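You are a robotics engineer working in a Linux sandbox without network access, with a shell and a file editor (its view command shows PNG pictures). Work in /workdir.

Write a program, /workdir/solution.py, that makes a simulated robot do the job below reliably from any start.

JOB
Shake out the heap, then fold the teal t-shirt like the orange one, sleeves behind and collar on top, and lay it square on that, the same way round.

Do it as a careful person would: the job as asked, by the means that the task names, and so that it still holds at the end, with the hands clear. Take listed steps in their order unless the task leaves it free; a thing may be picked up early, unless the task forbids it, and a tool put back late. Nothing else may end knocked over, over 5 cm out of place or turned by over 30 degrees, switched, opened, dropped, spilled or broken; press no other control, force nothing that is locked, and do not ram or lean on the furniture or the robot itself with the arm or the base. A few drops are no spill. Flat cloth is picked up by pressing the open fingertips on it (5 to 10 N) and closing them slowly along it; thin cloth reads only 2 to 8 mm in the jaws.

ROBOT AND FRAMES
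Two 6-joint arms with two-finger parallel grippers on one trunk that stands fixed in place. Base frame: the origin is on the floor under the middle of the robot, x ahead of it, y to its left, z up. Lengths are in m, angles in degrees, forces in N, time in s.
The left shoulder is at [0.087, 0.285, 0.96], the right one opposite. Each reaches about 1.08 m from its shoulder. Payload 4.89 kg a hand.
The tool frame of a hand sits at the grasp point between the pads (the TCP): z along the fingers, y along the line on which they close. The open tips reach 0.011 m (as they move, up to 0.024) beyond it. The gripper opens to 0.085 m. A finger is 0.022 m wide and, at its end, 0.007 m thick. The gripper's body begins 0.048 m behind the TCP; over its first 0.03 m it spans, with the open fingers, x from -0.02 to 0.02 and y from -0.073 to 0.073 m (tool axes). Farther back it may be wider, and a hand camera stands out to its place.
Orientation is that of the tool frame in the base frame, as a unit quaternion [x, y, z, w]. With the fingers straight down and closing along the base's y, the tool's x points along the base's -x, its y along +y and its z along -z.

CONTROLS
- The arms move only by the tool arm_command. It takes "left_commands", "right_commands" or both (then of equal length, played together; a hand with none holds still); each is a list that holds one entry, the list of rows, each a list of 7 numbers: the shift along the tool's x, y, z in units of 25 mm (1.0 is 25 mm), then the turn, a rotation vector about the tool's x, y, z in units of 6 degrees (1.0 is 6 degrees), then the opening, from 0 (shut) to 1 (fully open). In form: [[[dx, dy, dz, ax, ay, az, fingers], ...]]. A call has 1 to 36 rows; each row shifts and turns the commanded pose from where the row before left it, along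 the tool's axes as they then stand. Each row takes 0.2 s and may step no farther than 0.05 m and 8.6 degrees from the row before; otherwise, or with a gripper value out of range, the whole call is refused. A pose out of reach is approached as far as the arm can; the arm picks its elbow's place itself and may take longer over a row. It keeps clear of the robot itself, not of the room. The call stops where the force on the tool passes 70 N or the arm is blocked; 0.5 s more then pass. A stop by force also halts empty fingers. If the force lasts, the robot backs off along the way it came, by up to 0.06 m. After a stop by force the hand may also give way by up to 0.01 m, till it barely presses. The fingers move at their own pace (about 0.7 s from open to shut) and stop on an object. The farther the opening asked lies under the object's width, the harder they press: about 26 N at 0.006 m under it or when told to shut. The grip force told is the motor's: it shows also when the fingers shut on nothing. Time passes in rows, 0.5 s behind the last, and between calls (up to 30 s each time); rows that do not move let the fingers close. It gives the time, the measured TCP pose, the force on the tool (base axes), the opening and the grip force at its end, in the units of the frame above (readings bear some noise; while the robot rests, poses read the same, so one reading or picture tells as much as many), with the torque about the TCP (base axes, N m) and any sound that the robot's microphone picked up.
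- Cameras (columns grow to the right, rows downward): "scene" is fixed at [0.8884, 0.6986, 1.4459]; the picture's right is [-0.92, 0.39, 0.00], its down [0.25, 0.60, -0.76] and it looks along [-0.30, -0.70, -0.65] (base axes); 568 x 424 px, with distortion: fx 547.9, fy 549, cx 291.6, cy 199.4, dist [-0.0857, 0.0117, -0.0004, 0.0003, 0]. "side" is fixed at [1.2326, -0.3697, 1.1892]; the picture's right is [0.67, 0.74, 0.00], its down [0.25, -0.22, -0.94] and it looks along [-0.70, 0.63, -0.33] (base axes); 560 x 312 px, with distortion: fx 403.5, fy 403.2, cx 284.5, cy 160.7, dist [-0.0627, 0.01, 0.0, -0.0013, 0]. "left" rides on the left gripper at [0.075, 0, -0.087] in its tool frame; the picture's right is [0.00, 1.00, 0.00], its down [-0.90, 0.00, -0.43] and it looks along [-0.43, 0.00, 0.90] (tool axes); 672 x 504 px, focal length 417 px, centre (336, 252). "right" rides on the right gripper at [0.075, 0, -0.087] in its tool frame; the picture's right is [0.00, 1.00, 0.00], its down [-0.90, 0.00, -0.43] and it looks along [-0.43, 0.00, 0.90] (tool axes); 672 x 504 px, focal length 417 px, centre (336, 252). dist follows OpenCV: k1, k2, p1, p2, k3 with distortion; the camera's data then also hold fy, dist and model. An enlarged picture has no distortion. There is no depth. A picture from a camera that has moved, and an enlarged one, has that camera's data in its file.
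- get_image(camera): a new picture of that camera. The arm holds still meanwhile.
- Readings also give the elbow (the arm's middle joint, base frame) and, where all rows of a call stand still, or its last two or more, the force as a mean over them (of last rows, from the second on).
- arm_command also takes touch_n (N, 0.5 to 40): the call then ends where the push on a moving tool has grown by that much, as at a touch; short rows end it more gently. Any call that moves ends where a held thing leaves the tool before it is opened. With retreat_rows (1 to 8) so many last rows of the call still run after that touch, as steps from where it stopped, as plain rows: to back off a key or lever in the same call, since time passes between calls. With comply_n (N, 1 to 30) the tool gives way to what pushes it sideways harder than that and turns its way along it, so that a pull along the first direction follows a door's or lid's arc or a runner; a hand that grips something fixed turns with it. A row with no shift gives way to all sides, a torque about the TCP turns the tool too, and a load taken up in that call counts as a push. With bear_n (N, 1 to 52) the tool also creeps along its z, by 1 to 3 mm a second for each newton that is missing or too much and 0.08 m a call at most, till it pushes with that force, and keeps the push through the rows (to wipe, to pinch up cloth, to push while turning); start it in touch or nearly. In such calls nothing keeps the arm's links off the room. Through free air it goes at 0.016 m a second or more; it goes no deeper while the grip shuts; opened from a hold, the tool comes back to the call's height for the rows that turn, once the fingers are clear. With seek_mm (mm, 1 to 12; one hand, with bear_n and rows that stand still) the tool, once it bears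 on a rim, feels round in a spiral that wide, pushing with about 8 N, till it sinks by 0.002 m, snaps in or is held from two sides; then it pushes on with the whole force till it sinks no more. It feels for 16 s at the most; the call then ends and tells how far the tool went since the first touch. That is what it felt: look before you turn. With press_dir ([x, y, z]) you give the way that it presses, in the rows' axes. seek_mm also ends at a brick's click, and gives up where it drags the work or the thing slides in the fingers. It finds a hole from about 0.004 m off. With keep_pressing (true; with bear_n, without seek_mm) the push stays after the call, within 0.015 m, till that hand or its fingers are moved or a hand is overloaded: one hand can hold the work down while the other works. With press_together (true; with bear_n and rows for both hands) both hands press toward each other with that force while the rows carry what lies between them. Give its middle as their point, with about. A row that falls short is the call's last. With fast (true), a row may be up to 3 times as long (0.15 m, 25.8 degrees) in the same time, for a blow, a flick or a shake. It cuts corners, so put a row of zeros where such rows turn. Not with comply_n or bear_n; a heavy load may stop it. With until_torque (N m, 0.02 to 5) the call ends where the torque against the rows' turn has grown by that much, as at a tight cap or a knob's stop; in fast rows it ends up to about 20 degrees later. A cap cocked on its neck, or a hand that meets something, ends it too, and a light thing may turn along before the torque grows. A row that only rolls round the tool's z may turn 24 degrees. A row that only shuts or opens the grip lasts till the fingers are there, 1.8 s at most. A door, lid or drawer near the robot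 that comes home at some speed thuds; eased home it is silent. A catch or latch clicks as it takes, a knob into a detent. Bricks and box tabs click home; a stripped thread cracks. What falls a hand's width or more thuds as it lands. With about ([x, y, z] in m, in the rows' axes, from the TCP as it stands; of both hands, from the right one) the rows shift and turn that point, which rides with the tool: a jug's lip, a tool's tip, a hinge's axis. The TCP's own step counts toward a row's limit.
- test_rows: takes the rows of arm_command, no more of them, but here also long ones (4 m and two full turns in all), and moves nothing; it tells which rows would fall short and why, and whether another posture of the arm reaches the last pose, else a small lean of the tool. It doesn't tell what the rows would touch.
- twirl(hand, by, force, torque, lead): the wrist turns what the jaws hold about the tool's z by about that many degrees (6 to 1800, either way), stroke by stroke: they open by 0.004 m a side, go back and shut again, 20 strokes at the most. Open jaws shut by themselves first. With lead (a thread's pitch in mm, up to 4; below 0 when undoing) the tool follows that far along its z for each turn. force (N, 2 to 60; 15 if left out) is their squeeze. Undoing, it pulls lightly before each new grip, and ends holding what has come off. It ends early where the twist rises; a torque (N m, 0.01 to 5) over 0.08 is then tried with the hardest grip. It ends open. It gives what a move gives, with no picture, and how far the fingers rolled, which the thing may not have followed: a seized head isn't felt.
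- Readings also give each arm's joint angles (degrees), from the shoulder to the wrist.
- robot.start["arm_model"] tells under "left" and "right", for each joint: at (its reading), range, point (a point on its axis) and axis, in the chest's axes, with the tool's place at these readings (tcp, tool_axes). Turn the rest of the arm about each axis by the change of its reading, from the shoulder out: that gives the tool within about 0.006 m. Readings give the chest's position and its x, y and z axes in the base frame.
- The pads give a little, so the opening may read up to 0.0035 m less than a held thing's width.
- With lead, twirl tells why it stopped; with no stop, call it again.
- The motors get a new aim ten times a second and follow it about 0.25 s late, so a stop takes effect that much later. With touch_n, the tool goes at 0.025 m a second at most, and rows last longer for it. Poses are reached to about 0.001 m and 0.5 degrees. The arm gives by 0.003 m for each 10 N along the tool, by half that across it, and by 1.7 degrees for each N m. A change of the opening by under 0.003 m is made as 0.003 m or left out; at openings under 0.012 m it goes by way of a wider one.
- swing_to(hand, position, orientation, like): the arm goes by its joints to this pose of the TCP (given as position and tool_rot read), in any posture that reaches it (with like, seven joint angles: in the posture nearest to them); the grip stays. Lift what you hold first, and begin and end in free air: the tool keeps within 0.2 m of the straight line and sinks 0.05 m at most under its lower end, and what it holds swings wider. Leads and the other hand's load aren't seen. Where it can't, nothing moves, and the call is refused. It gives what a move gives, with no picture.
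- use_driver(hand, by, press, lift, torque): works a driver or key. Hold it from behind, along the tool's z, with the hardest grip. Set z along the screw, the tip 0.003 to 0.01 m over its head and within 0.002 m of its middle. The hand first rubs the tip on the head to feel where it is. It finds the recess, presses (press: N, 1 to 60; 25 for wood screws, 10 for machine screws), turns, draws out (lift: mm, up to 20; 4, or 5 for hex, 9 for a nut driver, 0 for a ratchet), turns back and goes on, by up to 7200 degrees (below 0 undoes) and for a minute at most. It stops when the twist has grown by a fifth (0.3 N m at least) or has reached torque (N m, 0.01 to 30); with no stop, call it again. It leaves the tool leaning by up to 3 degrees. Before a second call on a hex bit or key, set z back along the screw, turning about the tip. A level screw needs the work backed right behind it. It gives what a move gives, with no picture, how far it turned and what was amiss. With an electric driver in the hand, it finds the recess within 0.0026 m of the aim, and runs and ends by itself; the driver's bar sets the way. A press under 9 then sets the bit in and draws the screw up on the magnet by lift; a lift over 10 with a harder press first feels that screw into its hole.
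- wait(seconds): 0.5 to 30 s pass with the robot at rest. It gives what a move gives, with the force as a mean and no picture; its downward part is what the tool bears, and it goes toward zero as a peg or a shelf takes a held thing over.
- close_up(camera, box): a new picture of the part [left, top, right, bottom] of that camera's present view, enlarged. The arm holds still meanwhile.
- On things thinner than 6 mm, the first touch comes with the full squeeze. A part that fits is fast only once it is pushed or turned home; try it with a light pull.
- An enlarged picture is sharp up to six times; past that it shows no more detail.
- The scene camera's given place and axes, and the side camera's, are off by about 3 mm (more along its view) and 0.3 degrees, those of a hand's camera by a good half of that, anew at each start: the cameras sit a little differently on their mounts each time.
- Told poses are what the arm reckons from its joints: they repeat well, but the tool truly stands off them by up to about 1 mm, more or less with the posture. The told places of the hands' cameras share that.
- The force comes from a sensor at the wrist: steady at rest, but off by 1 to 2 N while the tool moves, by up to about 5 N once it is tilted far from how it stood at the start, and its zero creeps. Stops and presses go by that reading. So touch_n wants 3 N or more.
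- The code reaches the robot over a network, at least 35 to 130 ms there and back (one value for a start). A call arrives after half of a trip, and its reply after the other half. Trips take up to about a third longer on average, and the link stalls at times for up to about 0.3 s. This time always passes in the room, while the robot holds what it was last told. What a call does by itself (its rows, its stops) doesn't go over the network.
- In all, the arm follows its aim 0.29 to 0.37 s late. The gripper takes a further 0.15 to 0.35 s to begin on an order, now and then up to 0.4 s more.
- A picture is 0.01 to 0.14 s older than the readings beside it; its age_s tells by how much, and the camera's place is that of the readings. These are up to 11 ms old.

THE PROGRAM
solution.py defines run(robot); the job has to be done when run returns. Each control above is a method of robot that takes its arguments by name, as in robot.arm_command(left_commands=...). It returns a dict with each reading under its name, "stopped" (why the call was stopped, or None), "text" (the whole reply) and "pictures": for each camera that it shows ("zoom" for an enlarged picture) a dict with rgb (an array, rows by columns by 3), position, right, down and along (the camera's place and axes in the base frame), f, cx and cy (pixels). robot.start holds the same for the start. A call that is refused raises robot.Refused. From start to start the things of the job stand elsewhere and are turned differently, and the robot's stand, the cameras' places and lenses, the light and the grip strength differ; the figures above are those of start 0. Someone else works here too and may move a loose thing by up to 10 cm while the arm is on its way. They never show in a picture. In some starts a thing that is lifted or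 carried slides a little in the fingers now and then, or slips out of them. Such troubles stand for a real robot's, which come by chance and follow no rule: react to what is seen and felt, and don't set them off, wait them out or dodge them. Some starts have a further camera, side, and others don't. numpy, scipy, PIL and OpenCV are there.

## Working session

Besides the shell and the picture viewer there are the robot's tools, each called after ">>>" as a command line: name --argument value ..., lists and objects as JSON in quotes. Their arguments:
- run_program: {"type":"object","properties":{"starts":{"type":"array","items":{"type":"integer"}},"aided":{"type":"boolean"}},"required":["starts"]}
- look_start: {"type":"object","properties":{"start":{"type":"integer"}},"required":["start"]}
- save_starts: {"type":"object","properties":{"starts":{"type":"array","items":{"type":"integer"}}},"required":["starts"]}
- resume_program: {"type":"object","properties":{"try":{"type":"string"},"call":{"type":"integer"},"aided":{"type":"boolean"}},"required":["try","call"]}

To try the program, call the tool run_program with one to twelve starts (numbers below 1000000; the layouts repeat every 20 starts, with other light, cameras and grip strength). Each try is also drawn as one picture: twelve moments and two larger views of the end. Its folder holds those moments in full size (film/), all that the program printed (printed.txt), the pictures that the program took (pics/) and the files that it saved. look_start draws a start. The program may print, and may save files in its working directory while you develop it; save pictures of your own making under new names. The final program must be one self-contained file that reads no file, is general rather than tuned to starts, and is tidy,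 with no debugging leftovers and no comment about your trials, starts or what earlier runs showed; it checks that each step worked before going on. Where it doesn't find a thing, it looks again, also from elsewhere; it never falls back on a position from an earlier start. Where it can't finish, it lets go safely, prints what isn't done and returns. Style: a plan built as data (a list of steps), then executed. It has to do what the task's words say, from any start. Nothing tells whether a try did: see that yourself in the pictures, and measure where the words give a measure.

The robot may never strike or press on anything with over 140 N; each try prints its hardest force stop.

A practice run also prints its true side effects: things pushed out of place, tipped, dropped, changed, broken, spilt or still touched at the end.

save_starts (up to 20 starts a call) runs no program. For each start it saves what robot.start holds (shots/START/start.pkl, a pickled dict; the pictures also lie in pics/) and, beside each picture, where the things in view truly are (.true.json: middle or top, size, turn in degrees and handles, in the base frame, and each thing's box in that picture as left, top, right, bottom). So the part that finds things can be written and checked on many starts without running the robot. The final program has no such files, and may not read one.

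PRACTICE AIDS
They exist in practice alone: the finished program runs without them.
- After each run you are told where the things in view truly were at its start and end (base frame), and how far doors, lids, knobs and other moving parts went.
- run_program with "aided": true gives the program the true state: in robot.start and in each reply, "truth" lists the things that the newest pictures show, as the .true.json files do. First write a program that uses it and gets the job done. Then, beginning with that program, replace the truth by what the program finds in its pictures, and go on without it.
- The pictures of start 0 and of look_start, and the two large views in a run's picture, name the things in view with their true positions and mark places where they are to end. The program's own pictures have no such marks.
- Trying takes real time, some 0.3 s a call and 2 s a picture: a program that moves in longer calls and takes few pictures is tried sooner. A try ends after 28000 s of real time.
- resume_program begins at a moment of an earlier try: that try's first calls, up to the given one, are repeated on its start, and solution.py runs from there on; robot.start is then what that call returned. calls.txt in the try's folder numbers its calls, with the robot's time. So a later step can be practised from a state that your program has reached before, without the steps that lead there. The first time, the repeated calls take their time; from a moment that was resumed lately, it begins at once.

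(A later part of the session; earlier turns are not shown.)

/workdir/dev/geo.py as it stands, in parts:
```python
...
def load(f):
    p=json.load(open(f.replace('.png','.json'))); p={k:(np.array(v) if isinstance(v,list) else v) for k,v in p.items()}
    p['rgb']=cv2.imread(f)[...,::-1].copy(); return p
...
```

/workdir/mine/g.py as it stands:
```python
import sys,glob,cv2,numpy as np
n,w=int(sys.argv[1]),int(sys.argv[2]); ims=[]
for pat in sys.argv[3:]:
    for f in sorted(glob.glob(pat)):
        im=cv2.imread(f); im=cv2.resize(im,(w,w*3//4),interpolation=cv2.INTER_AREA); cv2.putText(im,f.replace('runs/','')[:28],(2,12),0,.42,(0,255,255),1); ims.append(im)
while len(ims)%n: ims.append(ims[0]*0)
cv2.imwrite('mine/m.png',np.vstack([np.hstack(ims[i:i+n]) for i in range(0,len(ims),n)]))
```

View /workdir/mine/m.png

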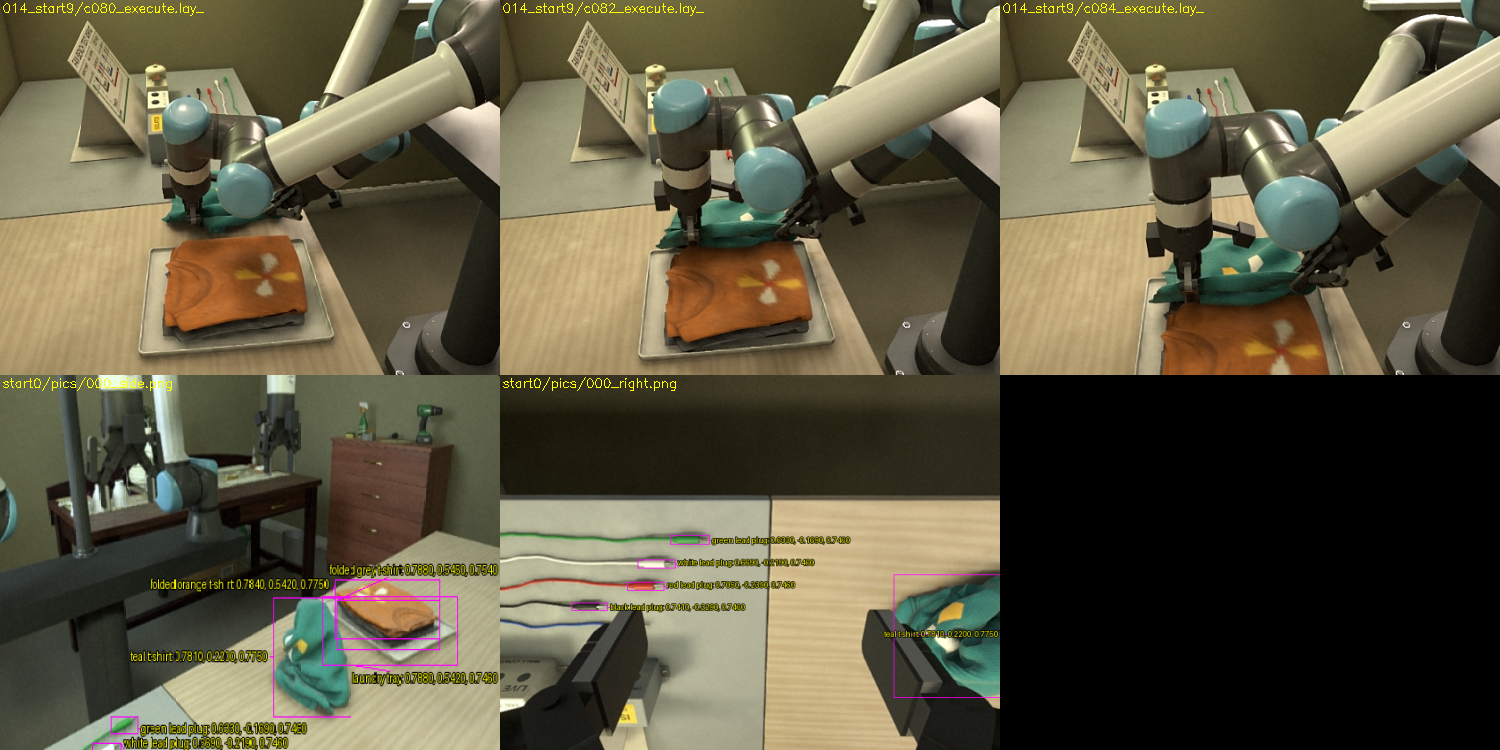

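```bash
cd /workdir && cat > mine/op.py <<'E'
import sys,re,glob
for d in sorted(glob.glob('runs/0[01]*_start*'),key=lambda d:(int(d.split('start')[1]),d)):
    if d[5:8] not in sys.argv[1:]: continue
    out=[]; last=None
    try: lines=open(d+'/log.txt').read().split('\n')
    except: continue
    for l in lines:
        m=re.match(r'(\d+) ([\d.]+)/(\d+) (\S+) \| L (\S+) o([\d.]+) .*\| R (\S+) o([\d.]+)',l)
        if m:
            last=m
            if m[4].endswith('hang_from') or 'hang_from' in m[4]: 
                s='H%s'%min(float(m[6]),float(m[8]))
                if not out or not out[-1].startswith('H'): out.append(s)
        elif l.startswith('    length'): out.append('L%s[%s/%s]'%(l.split()[1],last[6],last[8])); st=1
        elif l.startswith('    fit') and out and out[-1][0]=='L': w=l.split(); out.append('=>%s(a%s)@%.0f |'%(w[-5],w[-3][1:],float(last[2])))
    print(d[5:].replace('_start',' '),' '.join(out))
E
python3 mine/op.py 010 011 012 013 014
```

```text
010 0 H8.8
011 0 H8.4 L0.2[3.6/8.4] H3.2 L0.495[3.2/16.8] =>none(a.067)@40 | H2.4 L0.439[5.2/2.4] H4.1 L0.425[4.1/4.1] H4.1 L0.408[4.3/4.1] H4.3 L0.425[4.3/4.3] =>none(a.068)@100 | H4.3 L0.417[4.1/4.3] H4.1 L0.413[4.1/2.8] H2.8 L0.417[5.2/2.8] H4.8 L0.404[4.8/3.2] =>none(a.074)@162 | H3.2 L0.448[23.9/3.2] =>none(a.082)@186 | H3.2 L0.468[3.2/4.3] =>none(a.08)@223 | H3.2 L0.503[3.2/2.4]
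012 0 H8.4 L0.202[27.2/8.4] H4.8 L0.416[4.8/6.9] =>none(a.065)@41 | H2.8 L0.432[2.8/14.4] =>none(a.054)@81 | H4.8 L0.404[4.1/4.8] =>none(a.056)@121 | H3.6 L0.441[3.6/3.2] =>10.1(a.084)@155 |
013 0 H8.0 L0.199[6.9/8.0] H3.6 L0.443[3.6/27.2] H3.6 L0.399[3.6/3.6] =>4.9(a.057)@55 | H4.1 L0.462[4.1/3.2] H3.2 L0.461[4.8/3.2] H4.1 L0.412[4.1/2.4]
010 1 H10.1 L0.209[1.1/10.1] H1.1 L0.528[1.1/2.8] H2.8 L0.466[3.1/2.8] =>8.2(a.071)@124 | H1.1 L0.406[3.9/1.1] H3.9 L0.455[3.9/3.6] =>3.7(a.083)@185 |
011 1 H9.5 L0.211[22.4/9.5] H3.6 L0.403[3.6/4.5] H3.6 L0.358[4.5/3.6] H4.5 L0.37[4.5/17.9] =>none(a.054)@67 | H2.5 L0.504[2.5/8.7] =>0.2(a.106)@98 |
012 1 H10.4 L0.208[4.8/10.4] H3.9 L0.408[3.9/45.1] =>5.8(a.067)@41 | H2.8 L0.319[2.8/2.5] H2.5 L0.44[4.8/2.5] =>none(a.071)@95 | H5.6 L0.452[5.6/2.8] =>none(a.069)@130 | H3.9 L0.407[3.9/3.1] =>none(a.071)@164 | H3.6 L0.427[3.6/4.8] =>none(a.06)@204 | H3.6 L0.371[3.6/5.9] H3.6 L0.38[5.6/3.6] H4.5 L0.345[4.5/3.6] =>none(a.057)@264 |
013 1 H10.4 L0.201[3.9/10.4] H3.9 L0.438[3.9/2.8] H2.8 L0.459[5.6/2.8] =>0.8(a.109)@54 |
010 2 H6.4 L0.227[3.9/6.4] H3.7 L0.461[3.7/3.2] =>7.5(a.096)@48 |
011 2 H6.4 L0.226[3.9/6.4] H3.7 L0.455[3.7/3.7] =>1.0(a.107)@42 |
012 2 H6.4 L0.232[2.3/6.4] H2.3 L0.468[2.3/3.9] =>0.9(a.102)@42 |
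014 2 H4.8 L0.242[3.7/4.8] H3.2 L0.463[3.2/5.5] =>1.8(a.107)@41 |
013 3 H10.6 L0.195[4.9/10.6] H4.9 L0.453[4.9/2.3] H2.3 L0.465[2.7/2.3] =>0.8(a.115)@53 |
010 4 H10.0 L0.211[3.0/10.0] H3.0 L0.46[3.0/4.1] =>7.9(a.06)@45 | H1.9 L0.475[2.2/1.9] =>9.8(a.105)@93 | H3.3 L0.489[3.3/3.3] =>4.5(a.093)@133 |
011 4 H9.6 L0.209[1.9/9.6] H1.9 L0.503[1.9/3.3] =>2.3(a.095)@43 |
012 4 H10.0 L0.207[5.2/10.0] H3.7 L0.459[3.7/2.2] =>none(a.099)@43 | H3.7 L0.459[3.7/35.5] =>none(a.082)@94 | H1.9 L0.423[27.4/1.9] =>none(a.096)@132 | H4.8 L0.471[4.8/1.9] =>none(a.074)@164 | H3.0 L0.275[3.0/3.3] H3.0 L0.417[5.9/3.0] =>none(a.057)@219 | H3.7 L0.473[3.7/2.2] =>3.1(a.106)@259 |
013 4 H4.4 L0.224[8.1/4.4] H7.8 L0.391[7.8/4.1] H4.1 L0.399[23.7/4.1] =>9.8(a.055)@54 | H3.7 L0.478[3.7/4.1] H2.2 L0.473[3.0/2.2] H3.0 L0.412[3.0/2.2]
014 4 H6.7 L0.215[3.7/6.7] H3.7 L0.453[3.7/2.2] =>none(a.092)@44 | H3.7 L0.47[3.7/2.2] =>-0.7(a.104)@78 |
010 5 H5.2 L0.226[4.1/5.6] H4.1 L0.465[4.1/3.0] =>7.5(a.047)@50 | H1.9 L0.358[18.5/1.9] H4.1 L0.406[4.1/6.3] H5.9 L0.423[3.0/5.9] H3.3 L0.493[3.0/85.1] =>9.1(a.111)@132 | H4.4 L0.405[1.9/4.4] H1.9 L0.428[1.9/3.3] H1.9 L0.471[2.2/1.9] =>3.4(a.089)@208 |
011 5 H5.6 L0.227[2.2/5.6] H2.2 L0.462[2.2/3.7] =>0.7(a.103)@42 | H3.3 L0.473[3.3/4.8] =>0.4(a.116)@248 |
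012 5 H5.6 L0.229[14.4/5.6] H3.7 L0.449[3.7/3.3] =>0.7(a.101)@37 |
010 6 H9.2 L0.216[0.9/9.2] =>8.4(a.058)@37 | H2.7 L0.366[2.7/2.7] H2.7 L0.482[2.7/2.4] =>8.4(a.096)@88 | H2.7 L0.442[2.7/2.7] H2.7 L0.474[2.7/2.7] =>8.2(a.115)@170 |
011 6 H9.5 L0.211[4.4/9.5] H4.4 L0.472[4.4/3.2] =>11.1(a.098)@42 |
012 6 H9.5 L0.212[3.6/9.5] H3.6 L0.459[3.6/2.7] =>11.7(a.098)@43 |
013 6 H4.4 L0.224[7.7/4.4] H7.7 L0.383[7.7/15.1] H4.4 L0.42[3.6/4.4] =>0.1(a.086)@54 |
014 6 H4.4 L0.221[21.6/4.4] H6.0 L0.381[6.0/2.7] H2.7 L0.396[4.1/2.7] =>none(a.059)@55 | H3.2 L0.46[3.2/2.4] =>10.8(a.112)@88 |
010 7 H6.8 L0.235[4.0/6.8] H4.0 L0.478[4.0/2.4] =>3.7(a.1)@47 | H3.2 L0.469[3.2/4.0] =>2.9(a.086)@146 |
011 7 H6.8 L0.231[4.0/6.8] H4.0 L0.46[4.0/4.0] =>0.8(a.108)@39 |
012 7 H6.8 L0.231[4.8/6.8] H3.6 L0.442[3.6/2.4] =>6.2(a.087)@40 | H3.2 L0.503[20.0/3.2] =>none(a.083)@104 | H4.0 L0.513[4.0/4.4] =>2.4(a.111)@143 |
013 7 H6.8 L0.229[4.8/6.8] H4.8 L0.465[4.8/5.6] H3.6 L0.455[2.4/3.6] =>0.9(a.101)@53 |
014 7 H4.0 L0.245[4.8/4.0] H4.8 L0.471[4.8/2.4] =>1.2(a.096)@40 |
013 8 H3.9 L0.262[3.1/3.9] H3.1 L0.481[3.1/2.3] =>1.8(a.111)@42 |
014 8 H4.4 L0.216[28.9/4.4] H6.0 L0.381[6.0/2.3] H2.3 L0.418[6.0/2.3] =>1.9(a.073)@52 | H3.1 L0.465[3.1/3.6] =>3.0(a.104)@89 |
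010 9 H6.8 L0.228[4.3/6.8] H4.3 L0.471[4.3/2.2] =>8.1(a.087)@46 | H2.9 L0.464[2.9/3.2] =>3.0(a.073)@111 | H3.2 L0.314[6.5/3.2] H6.5 L0.388[6.5/2.5] H2.5 L0.495[14.0/2.5] =>10.8(a.074)@185 | H2.2 L0.401[1.4/2.2]
011 9 H6.5 L0.231[4.3/6.5] H4.3 L0.468[4.3/8.6] =>0.8(a.107)@43 |
012 9 H6.5 L0.222[3.2/6.5] H3.2 L0.469[3.2/6.1] =>1.5(a.103)@42 |
014 9 H4.3 L0.234[4.0/4.3] H4.0 L0.463[4.0/29.2] =>0.9(a.107)@39 |
013 10 H3.5 L0.273[4.9/3.5] H4.9 L0.429[4.9/4.1] H4.1 L0.452[4.1/4.1] =>-0.6(a.097)@51 |
010 11 H7.1 L0.222[3.6/7.1] H3.6 L0.463[3.6/3.2] =>6.0(a.054)@48 | H3.2 L0.329[2.8/3.2] H2.8 L0.459[2.8/9.7] =>7.4(a.091)@101 |
011 11 H6.4 L0.221[2.8/6.4] H2.8 L0.472[2.8/2.8] =>1.6(a.099)@45 |
012 11 H6.4 L0.225[3.2/6.4] H3.2 L0.466[3.2/4.1] =>1.9(a.104)@44 |
013 11 H3.6 L0.268[2.8/3.6] H2.4 L0.466[2.4/15.5] H2.8 L0.439[22.0/2.8] =>0.6(a.107)@54 |
014 11 H4.3 L0.245[3.6/4.3] H3.6 L0.466[3.6/2.0] =>0.9(a.114)@39 |
013 12 H3.6 L0.268[2.3/3.6] H2.3 L0.475[2.3/4.8] H4.8 L0.438[19.9/4.8] =>none(a.072)@54 | H3.6 L0.47[3.6/14.7] H2.3 L0.47[4.0/2.3] H4.0 L0.435[4.0/2.3] =>3.4(a.104)@112 |
010 13 H6.4 L0.24[3.2/6.4] H3.2 L0.49[3.2/3.6] =>3.8(a.101)@45 | H2.8 L0.469[2.8/0.8] H2.8 L0.482[2.8/4.4] =>2.8(a.09)@144 |
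011 13 H6.8 L0.23[11.2/6.8] H3.6 L0.449[3.6/2.4] =>2.2(a.093)@38 | H3.2 L0.431[3.2/2.8] H2.8 L0.421[4.0/2.8] H4.0
012 13 H6.8 L0.23[11.2/6.8] H3.6 L0.442[3.6/2.8] =>7.9(a.088)@39 |
010 14 H8.5 L0.231[4.4/8.5] H3.9 L0.464[3.9/2.1] =>5.8(a.091)@50 |
011 14 H6.9 L0.228[3.2/6.9] H3.2 L0.459[3.2/2.8] =>none(a.071)@42 | H2.8 L0.477[4.8/2.8] =>1.4(a.104)@67 |
012 14 H8.0 L0.234[3.2/8.0] H3.2 L0.466[3.2/6.0] =>2.6(a.099)@44 |
014 14 H4.4 L0.245[24.8/4.4] H3.2 L0.466[3.2/3.7] =>1.9(a.107)@42 |
014 15 H3.9 L0.241[4.4/3.9] H4.4 L0.465[4.8/2.8] =>0.6(a.101)@45 |
013 16 H4.7 L0.273[4.3/4.7] H4.3 L0.442[4.3/3.6] H3.6 L0.42[6.5/3.6] =>11.0(a.069)@55 | H4.0 L0.468[4.0/2.5] H2.5 L0.465[7.9/2.5] H3.6 L0.459[3.6/3.2]
014 17 H4.8 L0.222[4.8/4.8] H4.8 L0.369[5.3/8.9] H8.9 L0.337[4.8/8.9] =>none(a.041)@54 | H4.0 L0.354[4.0/4.8] H4.3 L0.407[4.3/4.3] H4.3 L0.379[4.3/3.2] =>none(a.062)@113 | H1.9 L0.499[1.9/10.8] =>none(a.083)@147 | H2.9 L0.448[2.9/2.9] H2.9 L0.423[2.4/2.9] H2.4 L0.452[2.4/5.3] =>none(a.067)@209 | H4.0 L0.438[4.0/4.3] H4.3 L0.435[3.6/4.3] H3.6 L0.442[3.6/2.4] =>3.2(a.101)@270 |
014 18 H5.5 L0.218[6.0/5.5] H4.5 L0.365[4.5/4.7] H4.7 L0.369[5.3/4.7] =>5.9(a.06)@52 | H3.5 L0.333[3.5/7.5] H5.3 L0.402[3.5/5.3] H2.7 L0.346[2.7/5.3] =>none(a.04)@112 | H3.2 L0.313[3.2/5.5] H5.5 L0.422[10.7/5.5] H3.2 L0.441[3.2/2.5] =>1.2(a.088)@193 |
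010 19 H6.8 L0.229[3.6/6.8] H3.6 L0.467[3.6/3.6] =>4.8(a.098)@44 |
011 19 H7.2 L0.227[4.3/7.2] H4.3 L0.459[4.3/2.5] =>0.4(a.097)@41 |
012 19 H7.2 L0.225[4.7/7.2] H4.7 L0.462[5.0/14.0] =>1.3(a.104)@44 |
013 19 H4.0 L0.249[10.1/4.0] H4.0 L0.472[4.0/3.2] H3.2 L0.443[13.0/3.2] =>1.1(a.101)@59 |
014 19 H4.3 L0.239[7.9/4.3] H3.6 L0.442[3.6/2.5] H2.5 L0.455[2.9/2.5] =>1.5(a.101)@59 |
```

```bash
cd /workdir && cat dev/e9.py; cat > mine/h.py <<'E'
import sys,glob,cv2,numpy as np
rows=[]
for s in sys.argv[2:]:
    fs=sorted(glob.glob(f'runs/{sys.argv[1]}_start{s}/c*take_lowest*.png'))[::3][:9]; ims=[]
    for f in fs:
        im=cv2.imread(f)[:,186:486]; im=cv2.resize(im,(170,286),interpolation=cv2.INTER_AREA); cv2.putText(im,s+' '+f.split('/')[-1][1:4],(2,12),0,.42,(0,255,255),1); ims.append(im)
    while len(ims)<9: ims.append(ims[0]*0)
    rows.append(np.hstack(ims))
cv2.imwrite('mine/m.png',np.vstack(rows))
E
python3 mine/h.py 014 17 18 6 8 4
```

```text
VARS = {0: (.085, .3), 1: (.085, .3), 3: (.085, .3), 4: (.105, 0), 6: (.105, 0), 8: (.105, 0), 10: (.12, 0), 12: (.12, 0), 16: (.12, 0),
        7: (.085, .3), 19: (.105, 0), 11: (.12, 0)}
VAR = {}
def probe(job, robot):
    arms = job.arms
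    def held(y, height, lean, closer, side, k):
        return {'left': pose((0.85, y), TABLE_Z + height, 0, (lean, -side * lean / 35), OPEN),
                'right': pose((0.60 + closer, y), TABLE_Z + height, 0, (35 + k * lean, side * lean / 35), OPEN)}
    arms.move({h: [p] for h, p in held(0.26, 0.18, 5, 0, 0, 1).items()}, step=0.1)
    for side, k, top in ((0, 1.15, 35), (15, 1.15, 35), (-15, 1.15, 35), (0, 0.8, 35), (0, 1.15, 28), (15, 1.4, 28)):
        for closer in (0, 0.02, 0.04, 0.06):
            T = {h: [arms.now(h)] + [leaned_to_reach(h, held(0.28 - 0.16 * t, 0.12 + 0.4 * t, top * t, closer, side, k)[h]) for t in np.linspace(0.15, 1, 14)] for h in HANDS}
            o = robot._r.test_rows(**{h + '_commands': [arms.rows(T[h])] for h in HANDS})
            note('probe', side, k, top, closer, ' '.join(l for l in o['text'].split('\n') if not l.startswith(('clock', 'left_', 'right_', 'chest')))[:260])
def run(robot):
    k = layout(robot)
    VAR.update(zip(('top', 'tilt'), VARS[k]))
    note(k, VAR)
    robot = Spy(robot); robot.limit = 112
    job = Job(robot)
    try:
        job.see_pile()
        if k == 19: probe(job, robot)
        for attempt in range(2):
            try:
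                job.open_heap()
                job.see_sleeve(NEAR, -60)
                if job.view.area > 0.08: break
            except Trouble as e:
                note('TROUBLE', repr(e)); job.come_clear()
        if robot.clock < 75 and job.arms.holds('right'):
            job.arms.move({'right': [pose(z=1.1), level_hand((0.72, -0.2), 1.40, 10)]})
            job.home = job.pile; note('    pile', job.pile)
            goal = Box(MEETING_POINT, np.clip(job.pile.ahead, -3, 20), 0, 0)
            job.push_tray(goal); job.see_pile((OVERHEAD,)); note('    pile', job.pile, goal)
            job.push_tray(job.home); job.see_pile(); note('    pile', job.pile)
    except TimeUp as e: note('TROUBLE', repr(e))
    except Exception: note(traceback.format_exc())
```

View /workdir/mine/m.png

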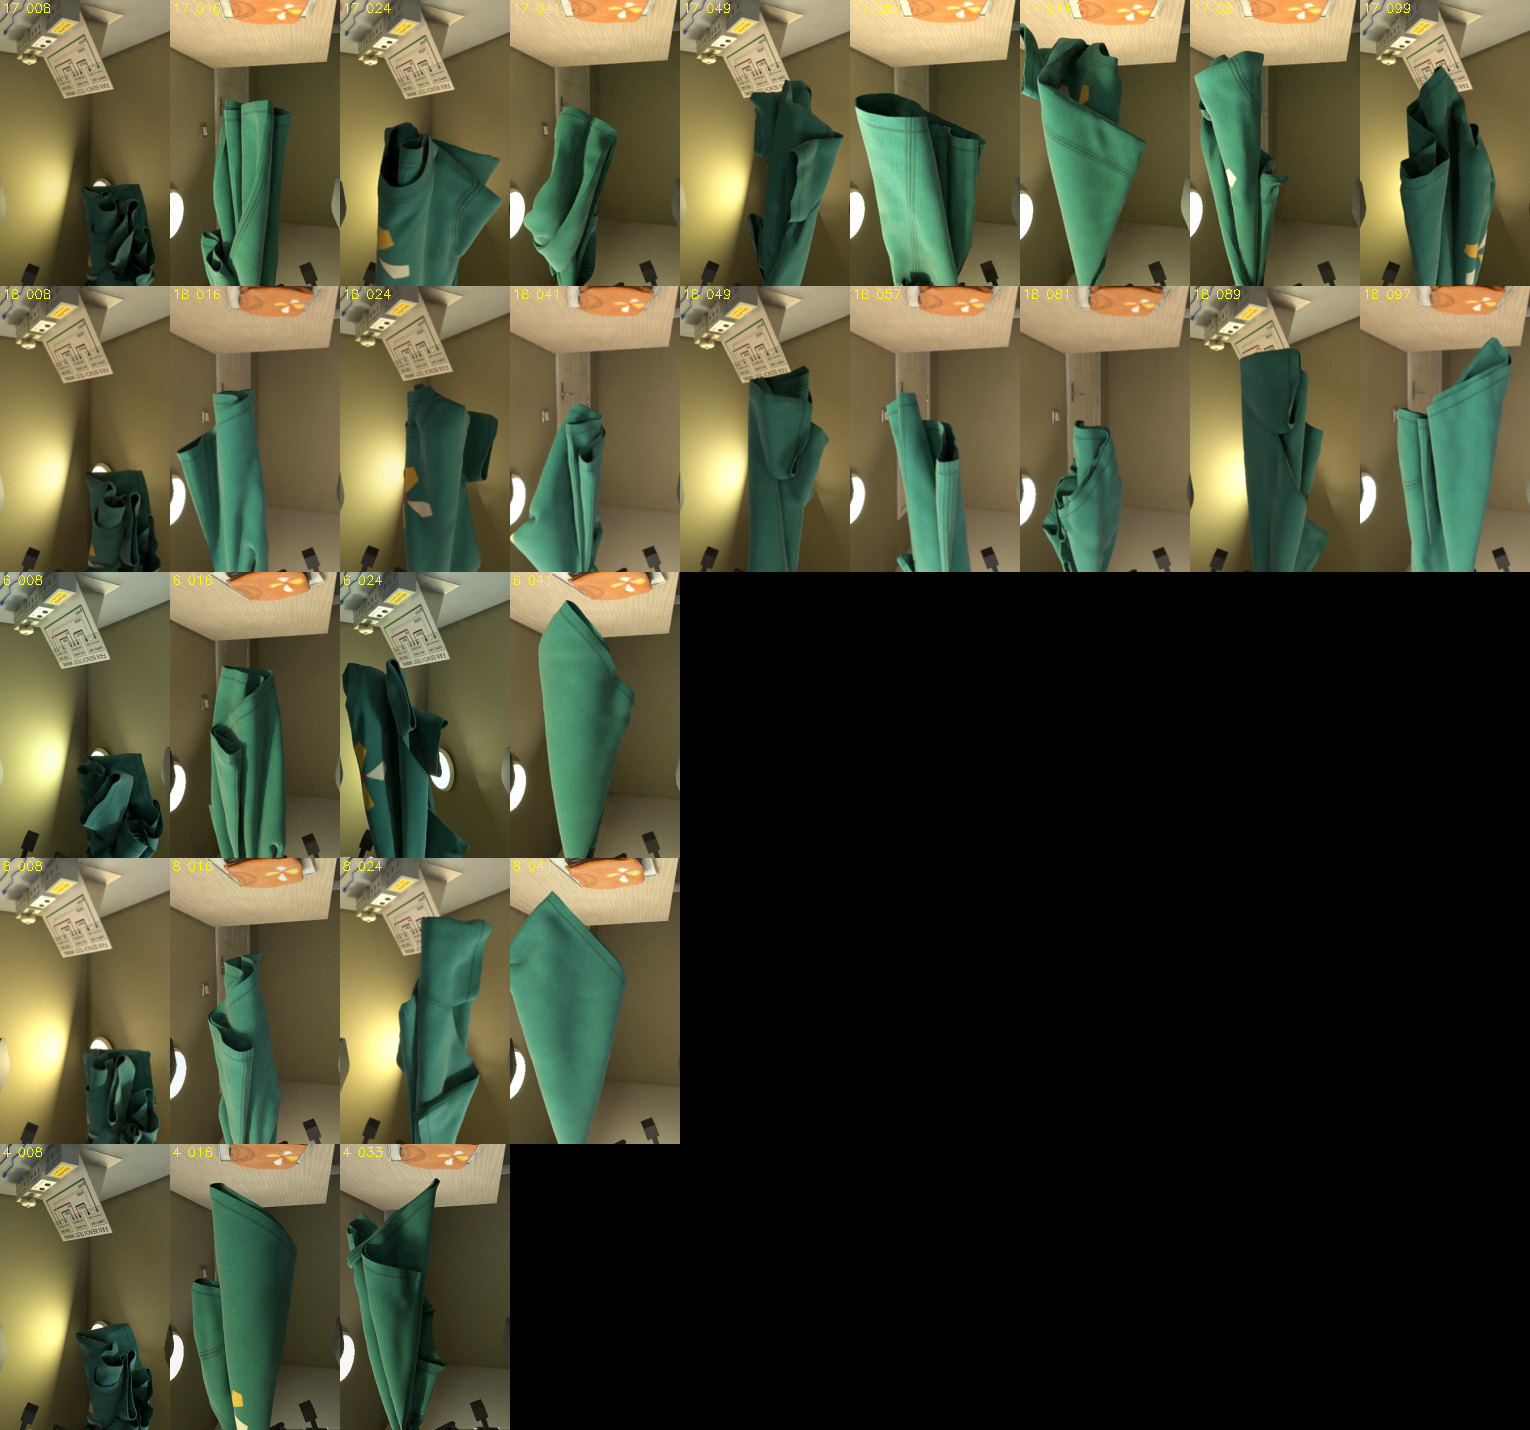

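```bash
cd /workdir && python3 - <<'E'
import json,glob
for k in range(20):
    for f in glob.glob(f'shots/{k}/**/*scene*.true.json',recursive=True):
        d=json.load(open(f)); d=d if isinstance(d,list) else d.get('things',d)
        for t in d:
            if 'teal' in t['name']: print(k,{a:b for a,b in t.items() if a not in('name','box','own_corners')})
E
for s in 4 8 10 12 16 11; do grep -m3 -n "pick_up" runs/013_start$s/log.txt | tail -0; grep "pick_up" runs/013_start$s/log.txt | sed -n 4,5p | cut -c1-140; done;  python3 mine/h.py 013 10 12 16 8 1 3; sed -n '/def pick_up/,/def surface_at/p' runs/013_start10/solution.py 2>/dev/null | tail -22
```

```text
0 {'centre': [0.781, 0.22, 0.775], 'corners': [[0.683, 0.286, 0.75], [0.743, 0.135, 0.75], [0.89, 0.152, 0.744], [0.809, 0.32, 0.746]], 'top_z': 0.868, 'lies_open': 0.17, 'neck': [0.69, 0.273, 0.741]}
1 {'centre': [0.781, 0.22, 0.775], 'corners': [[0.683, 0.286, 0.75], [0.743, 0.135, 0.75], [0.89, 0.152, 0.744], [0.809, 0.32, 0.746]], 'top_z': 0.868, 'lies_open': 0.17, 'neck': [0.69, 0.273, 0.741]}
2 {'centre': [0.799, 0.24, 0.775], 'corners': [[0.69, 0.308, 0.744], [0.771, 0.14, 0.746], [0.896, 0.174, 0.75], [0.837, 0.325, 0.75]], 'top_z': 0.868, 'lies_open': 0.17, 'neck': [0.89, 0.187, 0.741]}
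3 {'centre': [0.781, 0.22, 0.775], 'corners': [[0.683, 0.286, 0.75], [0.743, 0.135, 0.75], [0.89, 0.152, 0.744], [0.809, 0.32, 0.746]], 'top_z': 0.868, 'lies_open': 0.17, 'neck': [0.69, 0.273, 0.741]}
4 {'centre': [0.781, 0.22, 0.775], 'corners': [[0.683, 0.286, 0.75], [0.743, 0.135, 0.75], [0.89, 0.152, 0.744], [0.809, 0.32, 0.746]], 'top_z': 0.868, 'lies_open': 0.17, 'neck': [0.69, 0.273, 0.741]}
5 {'centre': [0.799, 0.24, 0.775], 'corners': [[0.69, 0.308, 0.744], [0.771, 0.14, 0.746], [0.896, 0.174, 0.75], [0.837, 0.325, 0.75]], 'top_z': 0.868, 'lies_open': 0.17, 'neck': [0.89, 0.187, 0.741]}
6 {'centre': [0.781, 0.22, 0.775], 'corners': [[0.683, 0.286, 0.75], [0.743, 0.135, 0.75], [0.89, 0.152, 0.744], [0.809, 0.32, 0.746]], 'top_z': 0.868, 'lies_open': 0.17, 'neck': [0.69, 0.273, 0.741]}
7 {'centre': [0.799, 0.24, 0.775], 'corners': [[0.69, 0.308, 0.744], [0.771, 0.14, 0.746], [0.896, 0.175, 0.75], [0.837, 0.325, 0.75]], 'top_z': 0.868, 'lies_open': 0.17, 'neck': [0.89, 0.188, 0.741]}
8 {'centre': [0.781, 0.22, 0.775], 'corners': [[0.683, 0.286, 0.75], [0.743, 0.135, 0.75], [0.89, 0.152, 0.744], [0.809, 0.32, 0.746]], 'top_z': 0.868, 'lies_open': 0.17, 'neck': [0.69, 0.273, 0.741]}
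9 {'centre': [0.799, 0.24, 0.775], 'corners': [[0.69, 0.308, 0.744], [0.771, 0.14, 0.746], [0.896, 0.174, 0.75], [0.837, 0.325, 0.75]], 'top_z': 0.868, 'lies_open': 0.17, 'neck': [0.89, 0.187, 0.741]}
10 {'centre': [0.781, 0.22, 0.775], 'corners': [[0.683, 0.286, 0.75], [0.743, 0.135, 0.75], [0.89, 0.152, 0.744], [0.809, 0.32, 0.746]], 'top_z': 0.868, 'lies_open': 0.17, 'neck': [0.69, 0.273, 0.741]}
11 {'centre': [0.799, 0.24, 0.775], 'corners': [[0.69, 0.308, 0.744], [0.771, 0.14, 0.746], [0.896, 0.174, 0.75], [0.837, 0.325, 0.75]], 'top_z': 0.868, 'lies_open': 0.17, 'neck': [0.89, 0.187, 0.741]}
12 {'centre': [0.781, 0.22, 0.775], 'corners': [[0.683, 0.286, 0.75], [0.743, 0.135, 0.75], [0.89, 0.152, 0.744], [0.809, 0.32, 0.746]], 'top_z': 0.868, 'lies_open': 0.17, 'neck': [0.69, 0.273, 0.741]}
13 {'centre': [0.799, 0.24, 0.775], 'corners': [[0.69, 0.308, 0.744], [0.771, 0.14, 0.746], [0.896, 0.174, 0.75], [0.837, 0.325, 0.75]], 'top_z': 0.868, 'lies_open': 0.17, 'neck': [0.89, 0.187, 0.741]}
14 {'centre': [0.799, 0.24, 0.775], 'corners': [[0.69, 0.308, 0.744], [0.771, 0.14, 0.746], [0.896, 0.174, 0.75], [0.837, 0.325, 0.75]], 'top_z': 0.868, 'lies_open': 0.17, 'neck': [0.89, 0.187, 0.741]}
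15 {'centre': [0.799, 0.24, 0.775], 'corners': [[0.69, 0.308, 0.744], [0.771, 0.14, 0.746], [0.896, 0.174, 0.75], [0.837, 0.325, 0.75]], 'top_z': 0.868, 'lies_open': 0.17, 'neck': [0.89, 0.187, 0.741]}
16 {'centre': [0.781, 0.22, 0.775], 'corners': [[0.683, 0.286, 0.75], [0.743, 0.135, 0.75], [0.89, 0.152, 0.744], [0.809, 0.32, 0.746]], 'top_z': 0.868, 'lies_open': 0.17, 'neck': [0.69, 0.273, 0.741]}
17 {'centre': [0.781, 0.22, 0.775], 'corners': [[0.683, 0.286, 0.75], [0.743, 0.135, 0.75], [0.89, 0.152, 0.744], [0.809, 0.32, 0.746]], 'top_z': 0.868, 'lies_open': 0.17, 'neck': [0.69, 0.273, 0.741]}
18 {'centre': [0.781, 0.22, 0.775], 'corners': [[0.683, 0.286, 0.75], [0.743, 0.135, 0.75], [0.89, 0.152, 0.744], [0.809, 0.32, 0.746]], 'top_z': 0.868, 'lies_open': 0.17, 'neck': [0.69, 0.273, 0.741]}
19 {'centre': [0.799, 0.24, 0.775], 'corners': [[0.69, 0.308, 0.744], [0.771, 0.14, 0.746], [0.896, 0.174, 0.75], [0.837, 0.325, 0.75]], 'top_z': 0.868, 'lies_open': 0.17, 'neck': [0.89, 0.187, 0.741]}
6 9.2/80 open_heap.pick_up | L 604,321,1161 o85.1 F-1,0,0 | R 776,218,840 o25.5 F0,0,0 
34 56.1/981 pick_up.let_go | L 655,159,1314 o85.1 F0,0,0 | R 869,-60,874 o50.3 F0,0,0 
6 8.9/107 open_heap.pick_up | L 604,322,1161 o85.3 F-2,-1,0 | R 780,220,840 o4.7 F0,1,0 
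6 8.6/71 open_heap.pick_up | L 604,322,1160 o85.3 F-4,2,3 | R 780,218,856 o3.5 F0,2,0 
6 10.8/101 open_heap.pick_up | L 604,321,1161 o85.3 F-5,0,-1 | R 776,214,856 o3.6 F0,0,0 
34 56.3/787 pick_up.let_go | L 655,161,1316 o85.3 F0,0,0 | R 869,-81,874 o50.8 F-1,0,0 
6 11.5/155 open_heap.pick_up | L 604,321,1161 o85.3 F3,-1,-2 | R 779,215,855 o4.7 F-1,0,0 
34 57.3/921 pick_up.let_go | L 657,162,1316 o85.3 F0,0,0 | R 868,-71,874 o49.7 F0,0,0 
6 9.0/102 open_heap.pick_up | L 604,320,1160 o85.3 F1,0,0 | R 794,238,855 o3.6 F0,0,2 
        view = self.look()
        spot, inward = view.nearest_tip(TABLE_EDGE + 0.01)
        if view.area > 0.045 and self.surface_at(spot) == TABLE_Z:
            hand = 'left' if np.linalg.norm(spot - ARM_BASE['left']) < 0.93 or spot[1] > 0 else 'right'
            self.arms.move({OTHER[hand]: [first_watch(OTHER[hand])]}, step=0.12)
            self.pinch({hand: pose(spot, yaw=wrap(inward - heading(hand, spot), 180) + heading(hand, spot))})
            return hand
        camera = self.arms.now('left')[:2] - [CAMERA_IN_TOOL[0], 0]
        spot = camera + (view.points.mean(0) - camera) * 0.93
        hand = 'left' if spot[1] > 0.35 or np.linalg.norm(spot - ARM_BASE['right']) > 1.05 else 'right'
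        watch = {OTHER[hand]: [first_watch(OTHER[hand])]}
        if view.area < 0.04:
            grip = leaned_to_reach(hand, pose(spot, TABLE_Z + VAR['top'], heading(hand, spot), (0, 0), OPEN))
            self.arms.move({hand: [advanced(grip, -0.11, OPEN)], **watch}, step=0.12)
            self.arms.move({hand: [grip] + shutting(grip)})
        if not self.arms.holds(hand):
            spot = view.innermost(TABLE_EDGE + 0.01)
            self.arms.move(watch, step=0.12)
            self.pinch({hand: pose(spot, yaw=heading(hand, spot))}, self.surface_at(spot) + 0.025)
        return hand

    def surface_at(self, xy):
```

View /workdir/mine/m.png

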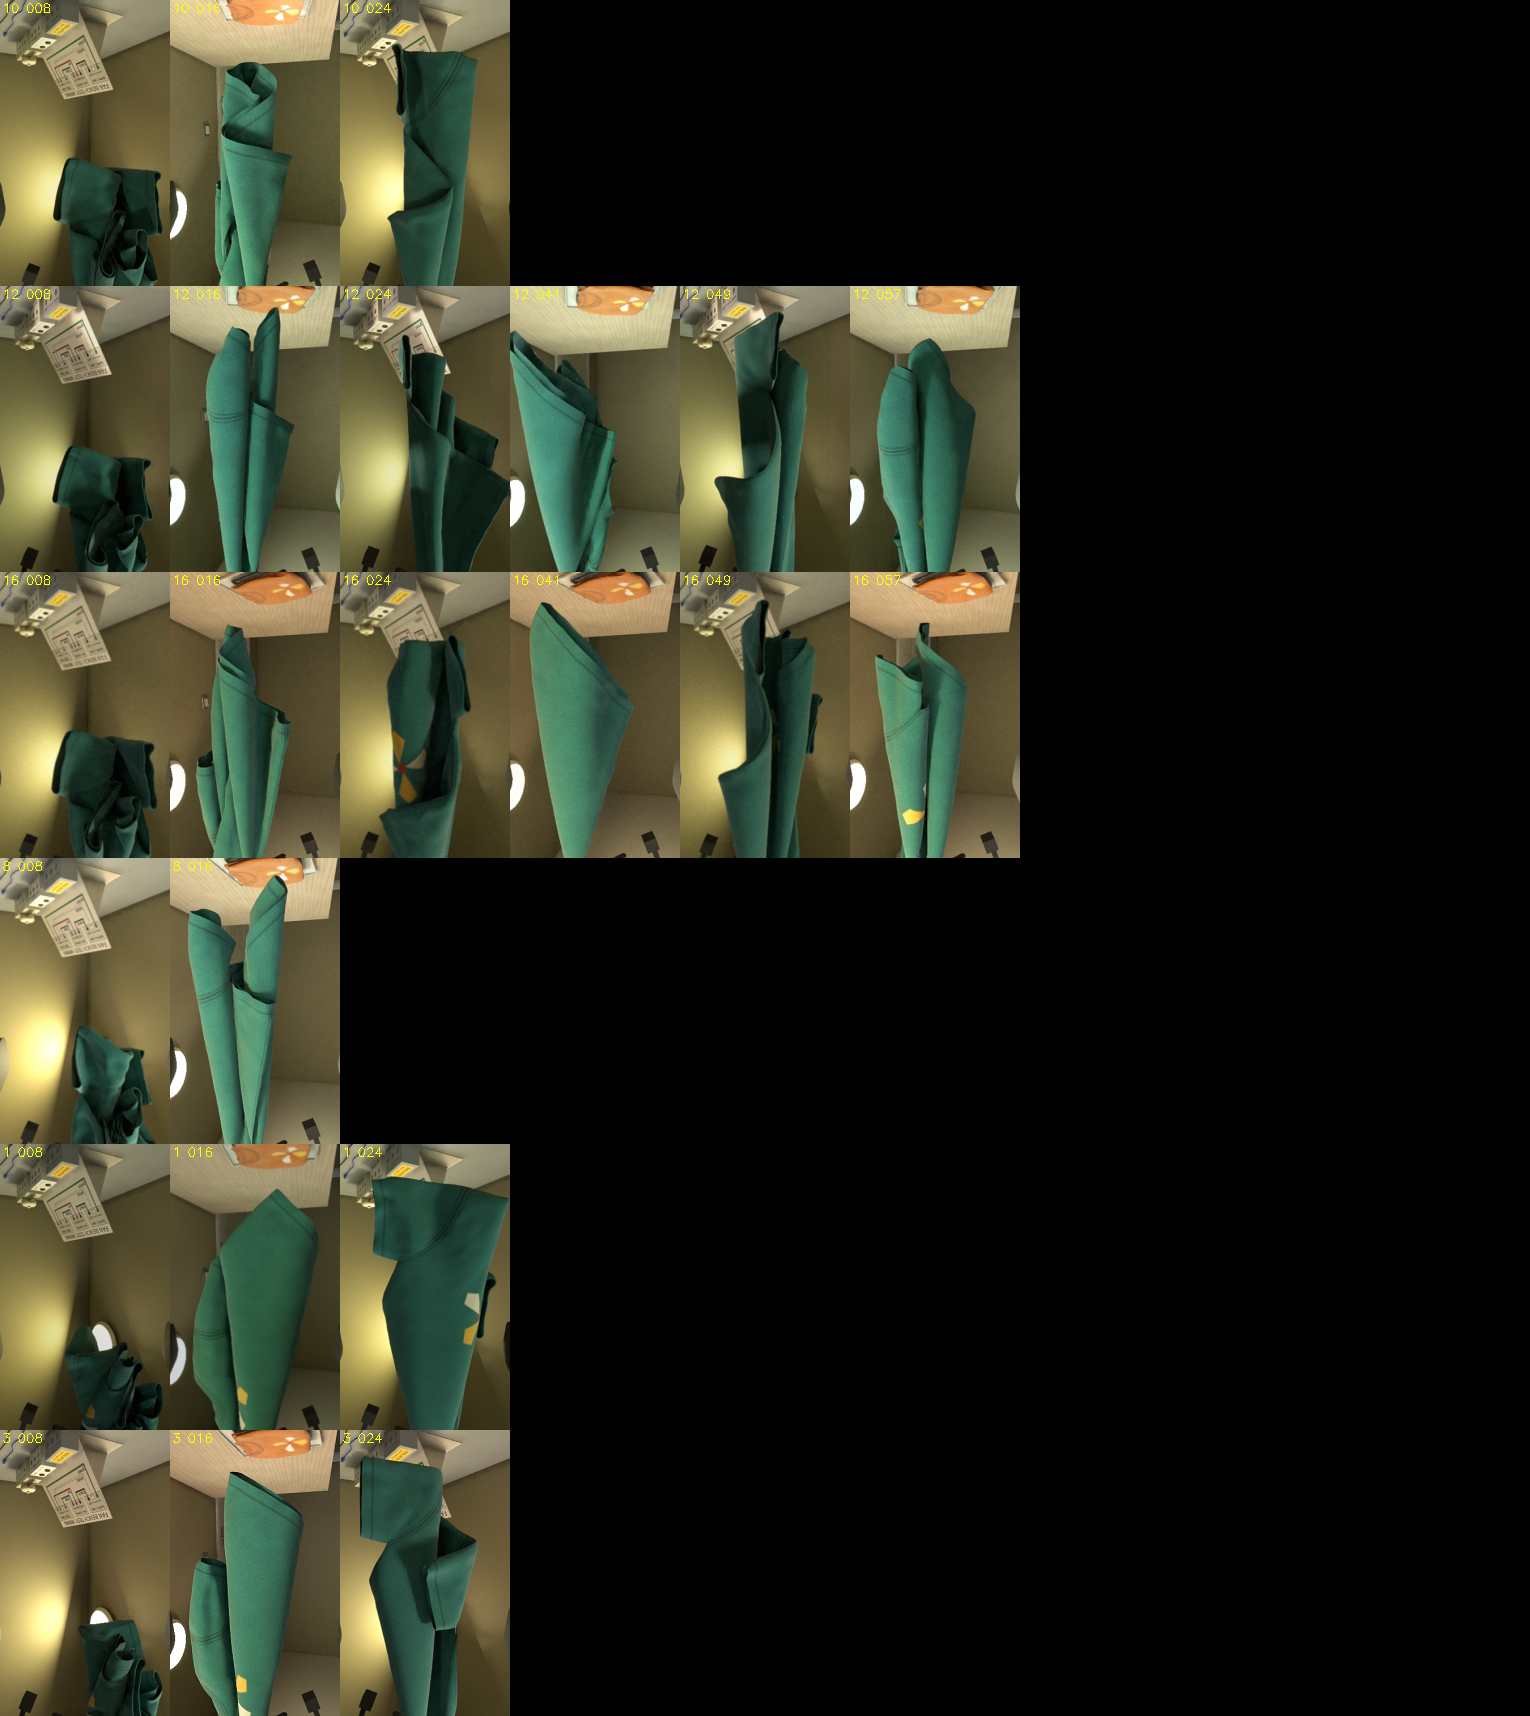

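```bash
cd /workdir && sed -n '/^def lowest_tip/,/^# ---/p' runs/013_start10/solution.py | head -30; grep -h "tip \|length" runs/013_start{10,12,16,8,11,1,3,0}/log.txt | head -0; for s in 10 12 16 8 11; do grep -A1 "tip " runs/013_start$s/log.txt | grep "tip" | head -2 | tr '\n' ' '; echo; done; python3 mine/g.py 6 260 'runs/013_start10/c0[01][028]*take_low*.png' 'runs/013_start12/c00[8]*take_low*.png' 'runs/013_start12/c01[02]*take_low*.png' 'runs/013_start16/c008*take_low*.png' 'runs/013_start16/c01[02]*take_low*.png' 'runs/013_start11/c008*take_low*.png' 'runs/013_start11/c01[02]*take_low*.png'
```

```text
def lowest_tip(pictures, holder):
    """Where hanging cloth can be taken just above its lowest point, from its silhouettes.

    One picture gives no depth, so the cloth is then taken to hang straight under its holder.
    """
    span = np.arange(-0.18, 0.18, 0.006)
    heights = np.arange(holder[2] - 0.66, holder[2] - 0.12, 0.006)
    points = np.stack(np.meshgrid(holder[0] + span, holder[1] + span, heights), -1).reshape(-1, 3)
    if len(pictures) == 1:
        points = points[np.abs((points - holder)[:, :2] @ unit(angle_of(pictures[0]['along']))) < 0.01]
    for picture in pictures:
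        points = points[sample(picture, largest_patch(teal_pixels(picture)), points)]
    if len(points) < 30:
        raise Trouble('no cloth hangs from the hand')
    low = points[:, 2] + VAR['tilt'] * (points[:, 2].min() > holder[2] - 0.28) * ((points - holder) @ pictures[-1]['right'])
    end = points[low <= np.sort(low)[2] + 0.007]
    bottom = np.sort(end[:, 2])[2]
    end = end[np.argmin(np.linalg.norm(end - np.median(end, 0), axis=1))]
    near = (np.linalg.norm(points[:, :2] - end[:2], axis=1) < 0.03) & (points[:, 2] < bottom + 0.025)
    return np.append(points[near, :2].mean(0), bottom + 0.022)


# ------------------------------------------------------------------ shapes on the table
def lowest_tip(*a):
    r = _tip(*a); note('    tip', r.round(3)); return r
HOMES = [[0.516, 0.375, 1.05, 0.554, -0.086, 1.052], [0.501, 0.359, 0.99, 0.559, -0.039, 1.053], [0.671, 0.399, 1.031, 0.643, -0.073, 0.99], [0.611, 0.515, 0.998, 0.543, -0.137, 1.063], [0.513, 0.444, 1.059, 0.559, -0.045, 1.068], [0.608, 0.376, 1.036, 0.643, -0.077, 0.998], [0.498, 0.427, 1.048, 0.613, -0.089, 1.031], [0.642, 0.418, 0.998, 0.628, -0.141, 0.989], [0.539, 0.395, 0.978, 0.553, -0.091, 1.005], [0.636, 0.48, 0.974, 0.594, -0.07, 0.999], [0.524, 0.362, 1.063, 0.609, -0.075, 1.006], [0.67, 0.442, 1.047, 0.542, -0.143, 1.023], [0.548, 0.332, 0.986, 0.559, -0.045, 1.012], [0.522, 0.319, 0.975, 0.641, -0.087, 0.979], [0.499, 0.443, 0.989, 0.558, -0.05, 1.036], [0.52, 0.392, 1.046, 0.556, -0.07, 1.053], [0.622, 0.392, 1.016, 0.557, -0.061, 0.998], [0.626, 0.448, 1.057, 0.559, -0.04, 1.075], [0.61, 0.452, 0.995, 0.556, -0.075, 1.048], [0.64, 0.479, 1.042, 0.556, -0.071, 1.013]]
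def layout(robot): return int(np.argmin(np.linalg.norm(np.array(HOMES)-[*robot.start['left_position'], *robot.start['right_position']], axis=1)))

VARS = {0: (.085, .3), 1: (.085, .3), 3: (.085, .3), 4: (.105, 0), 6: (.105, 0), 8: (.105, 0), 10: (.12, 0), 12: (.12, 0), 16: (.12, 0),
        7: (.085, .3), 19: (.105, 0), 11: (.12, 0)}
    tip [0.748 0.044 1.214]     tip [0.736 0.065 1.208] 
    tip [0.75  0.045 1.214]     tip [0.737 0.069 1.214] 
    tip [0.749 0.043 1.214]     tip [0.737 0.062 1.208] 
    tip [0.764 0.055 1.227]     tip [0.749 0.081 1.221] 
    tip [0.782 0.064 1.221]     tip [0.772 0.08  1.215] 
```

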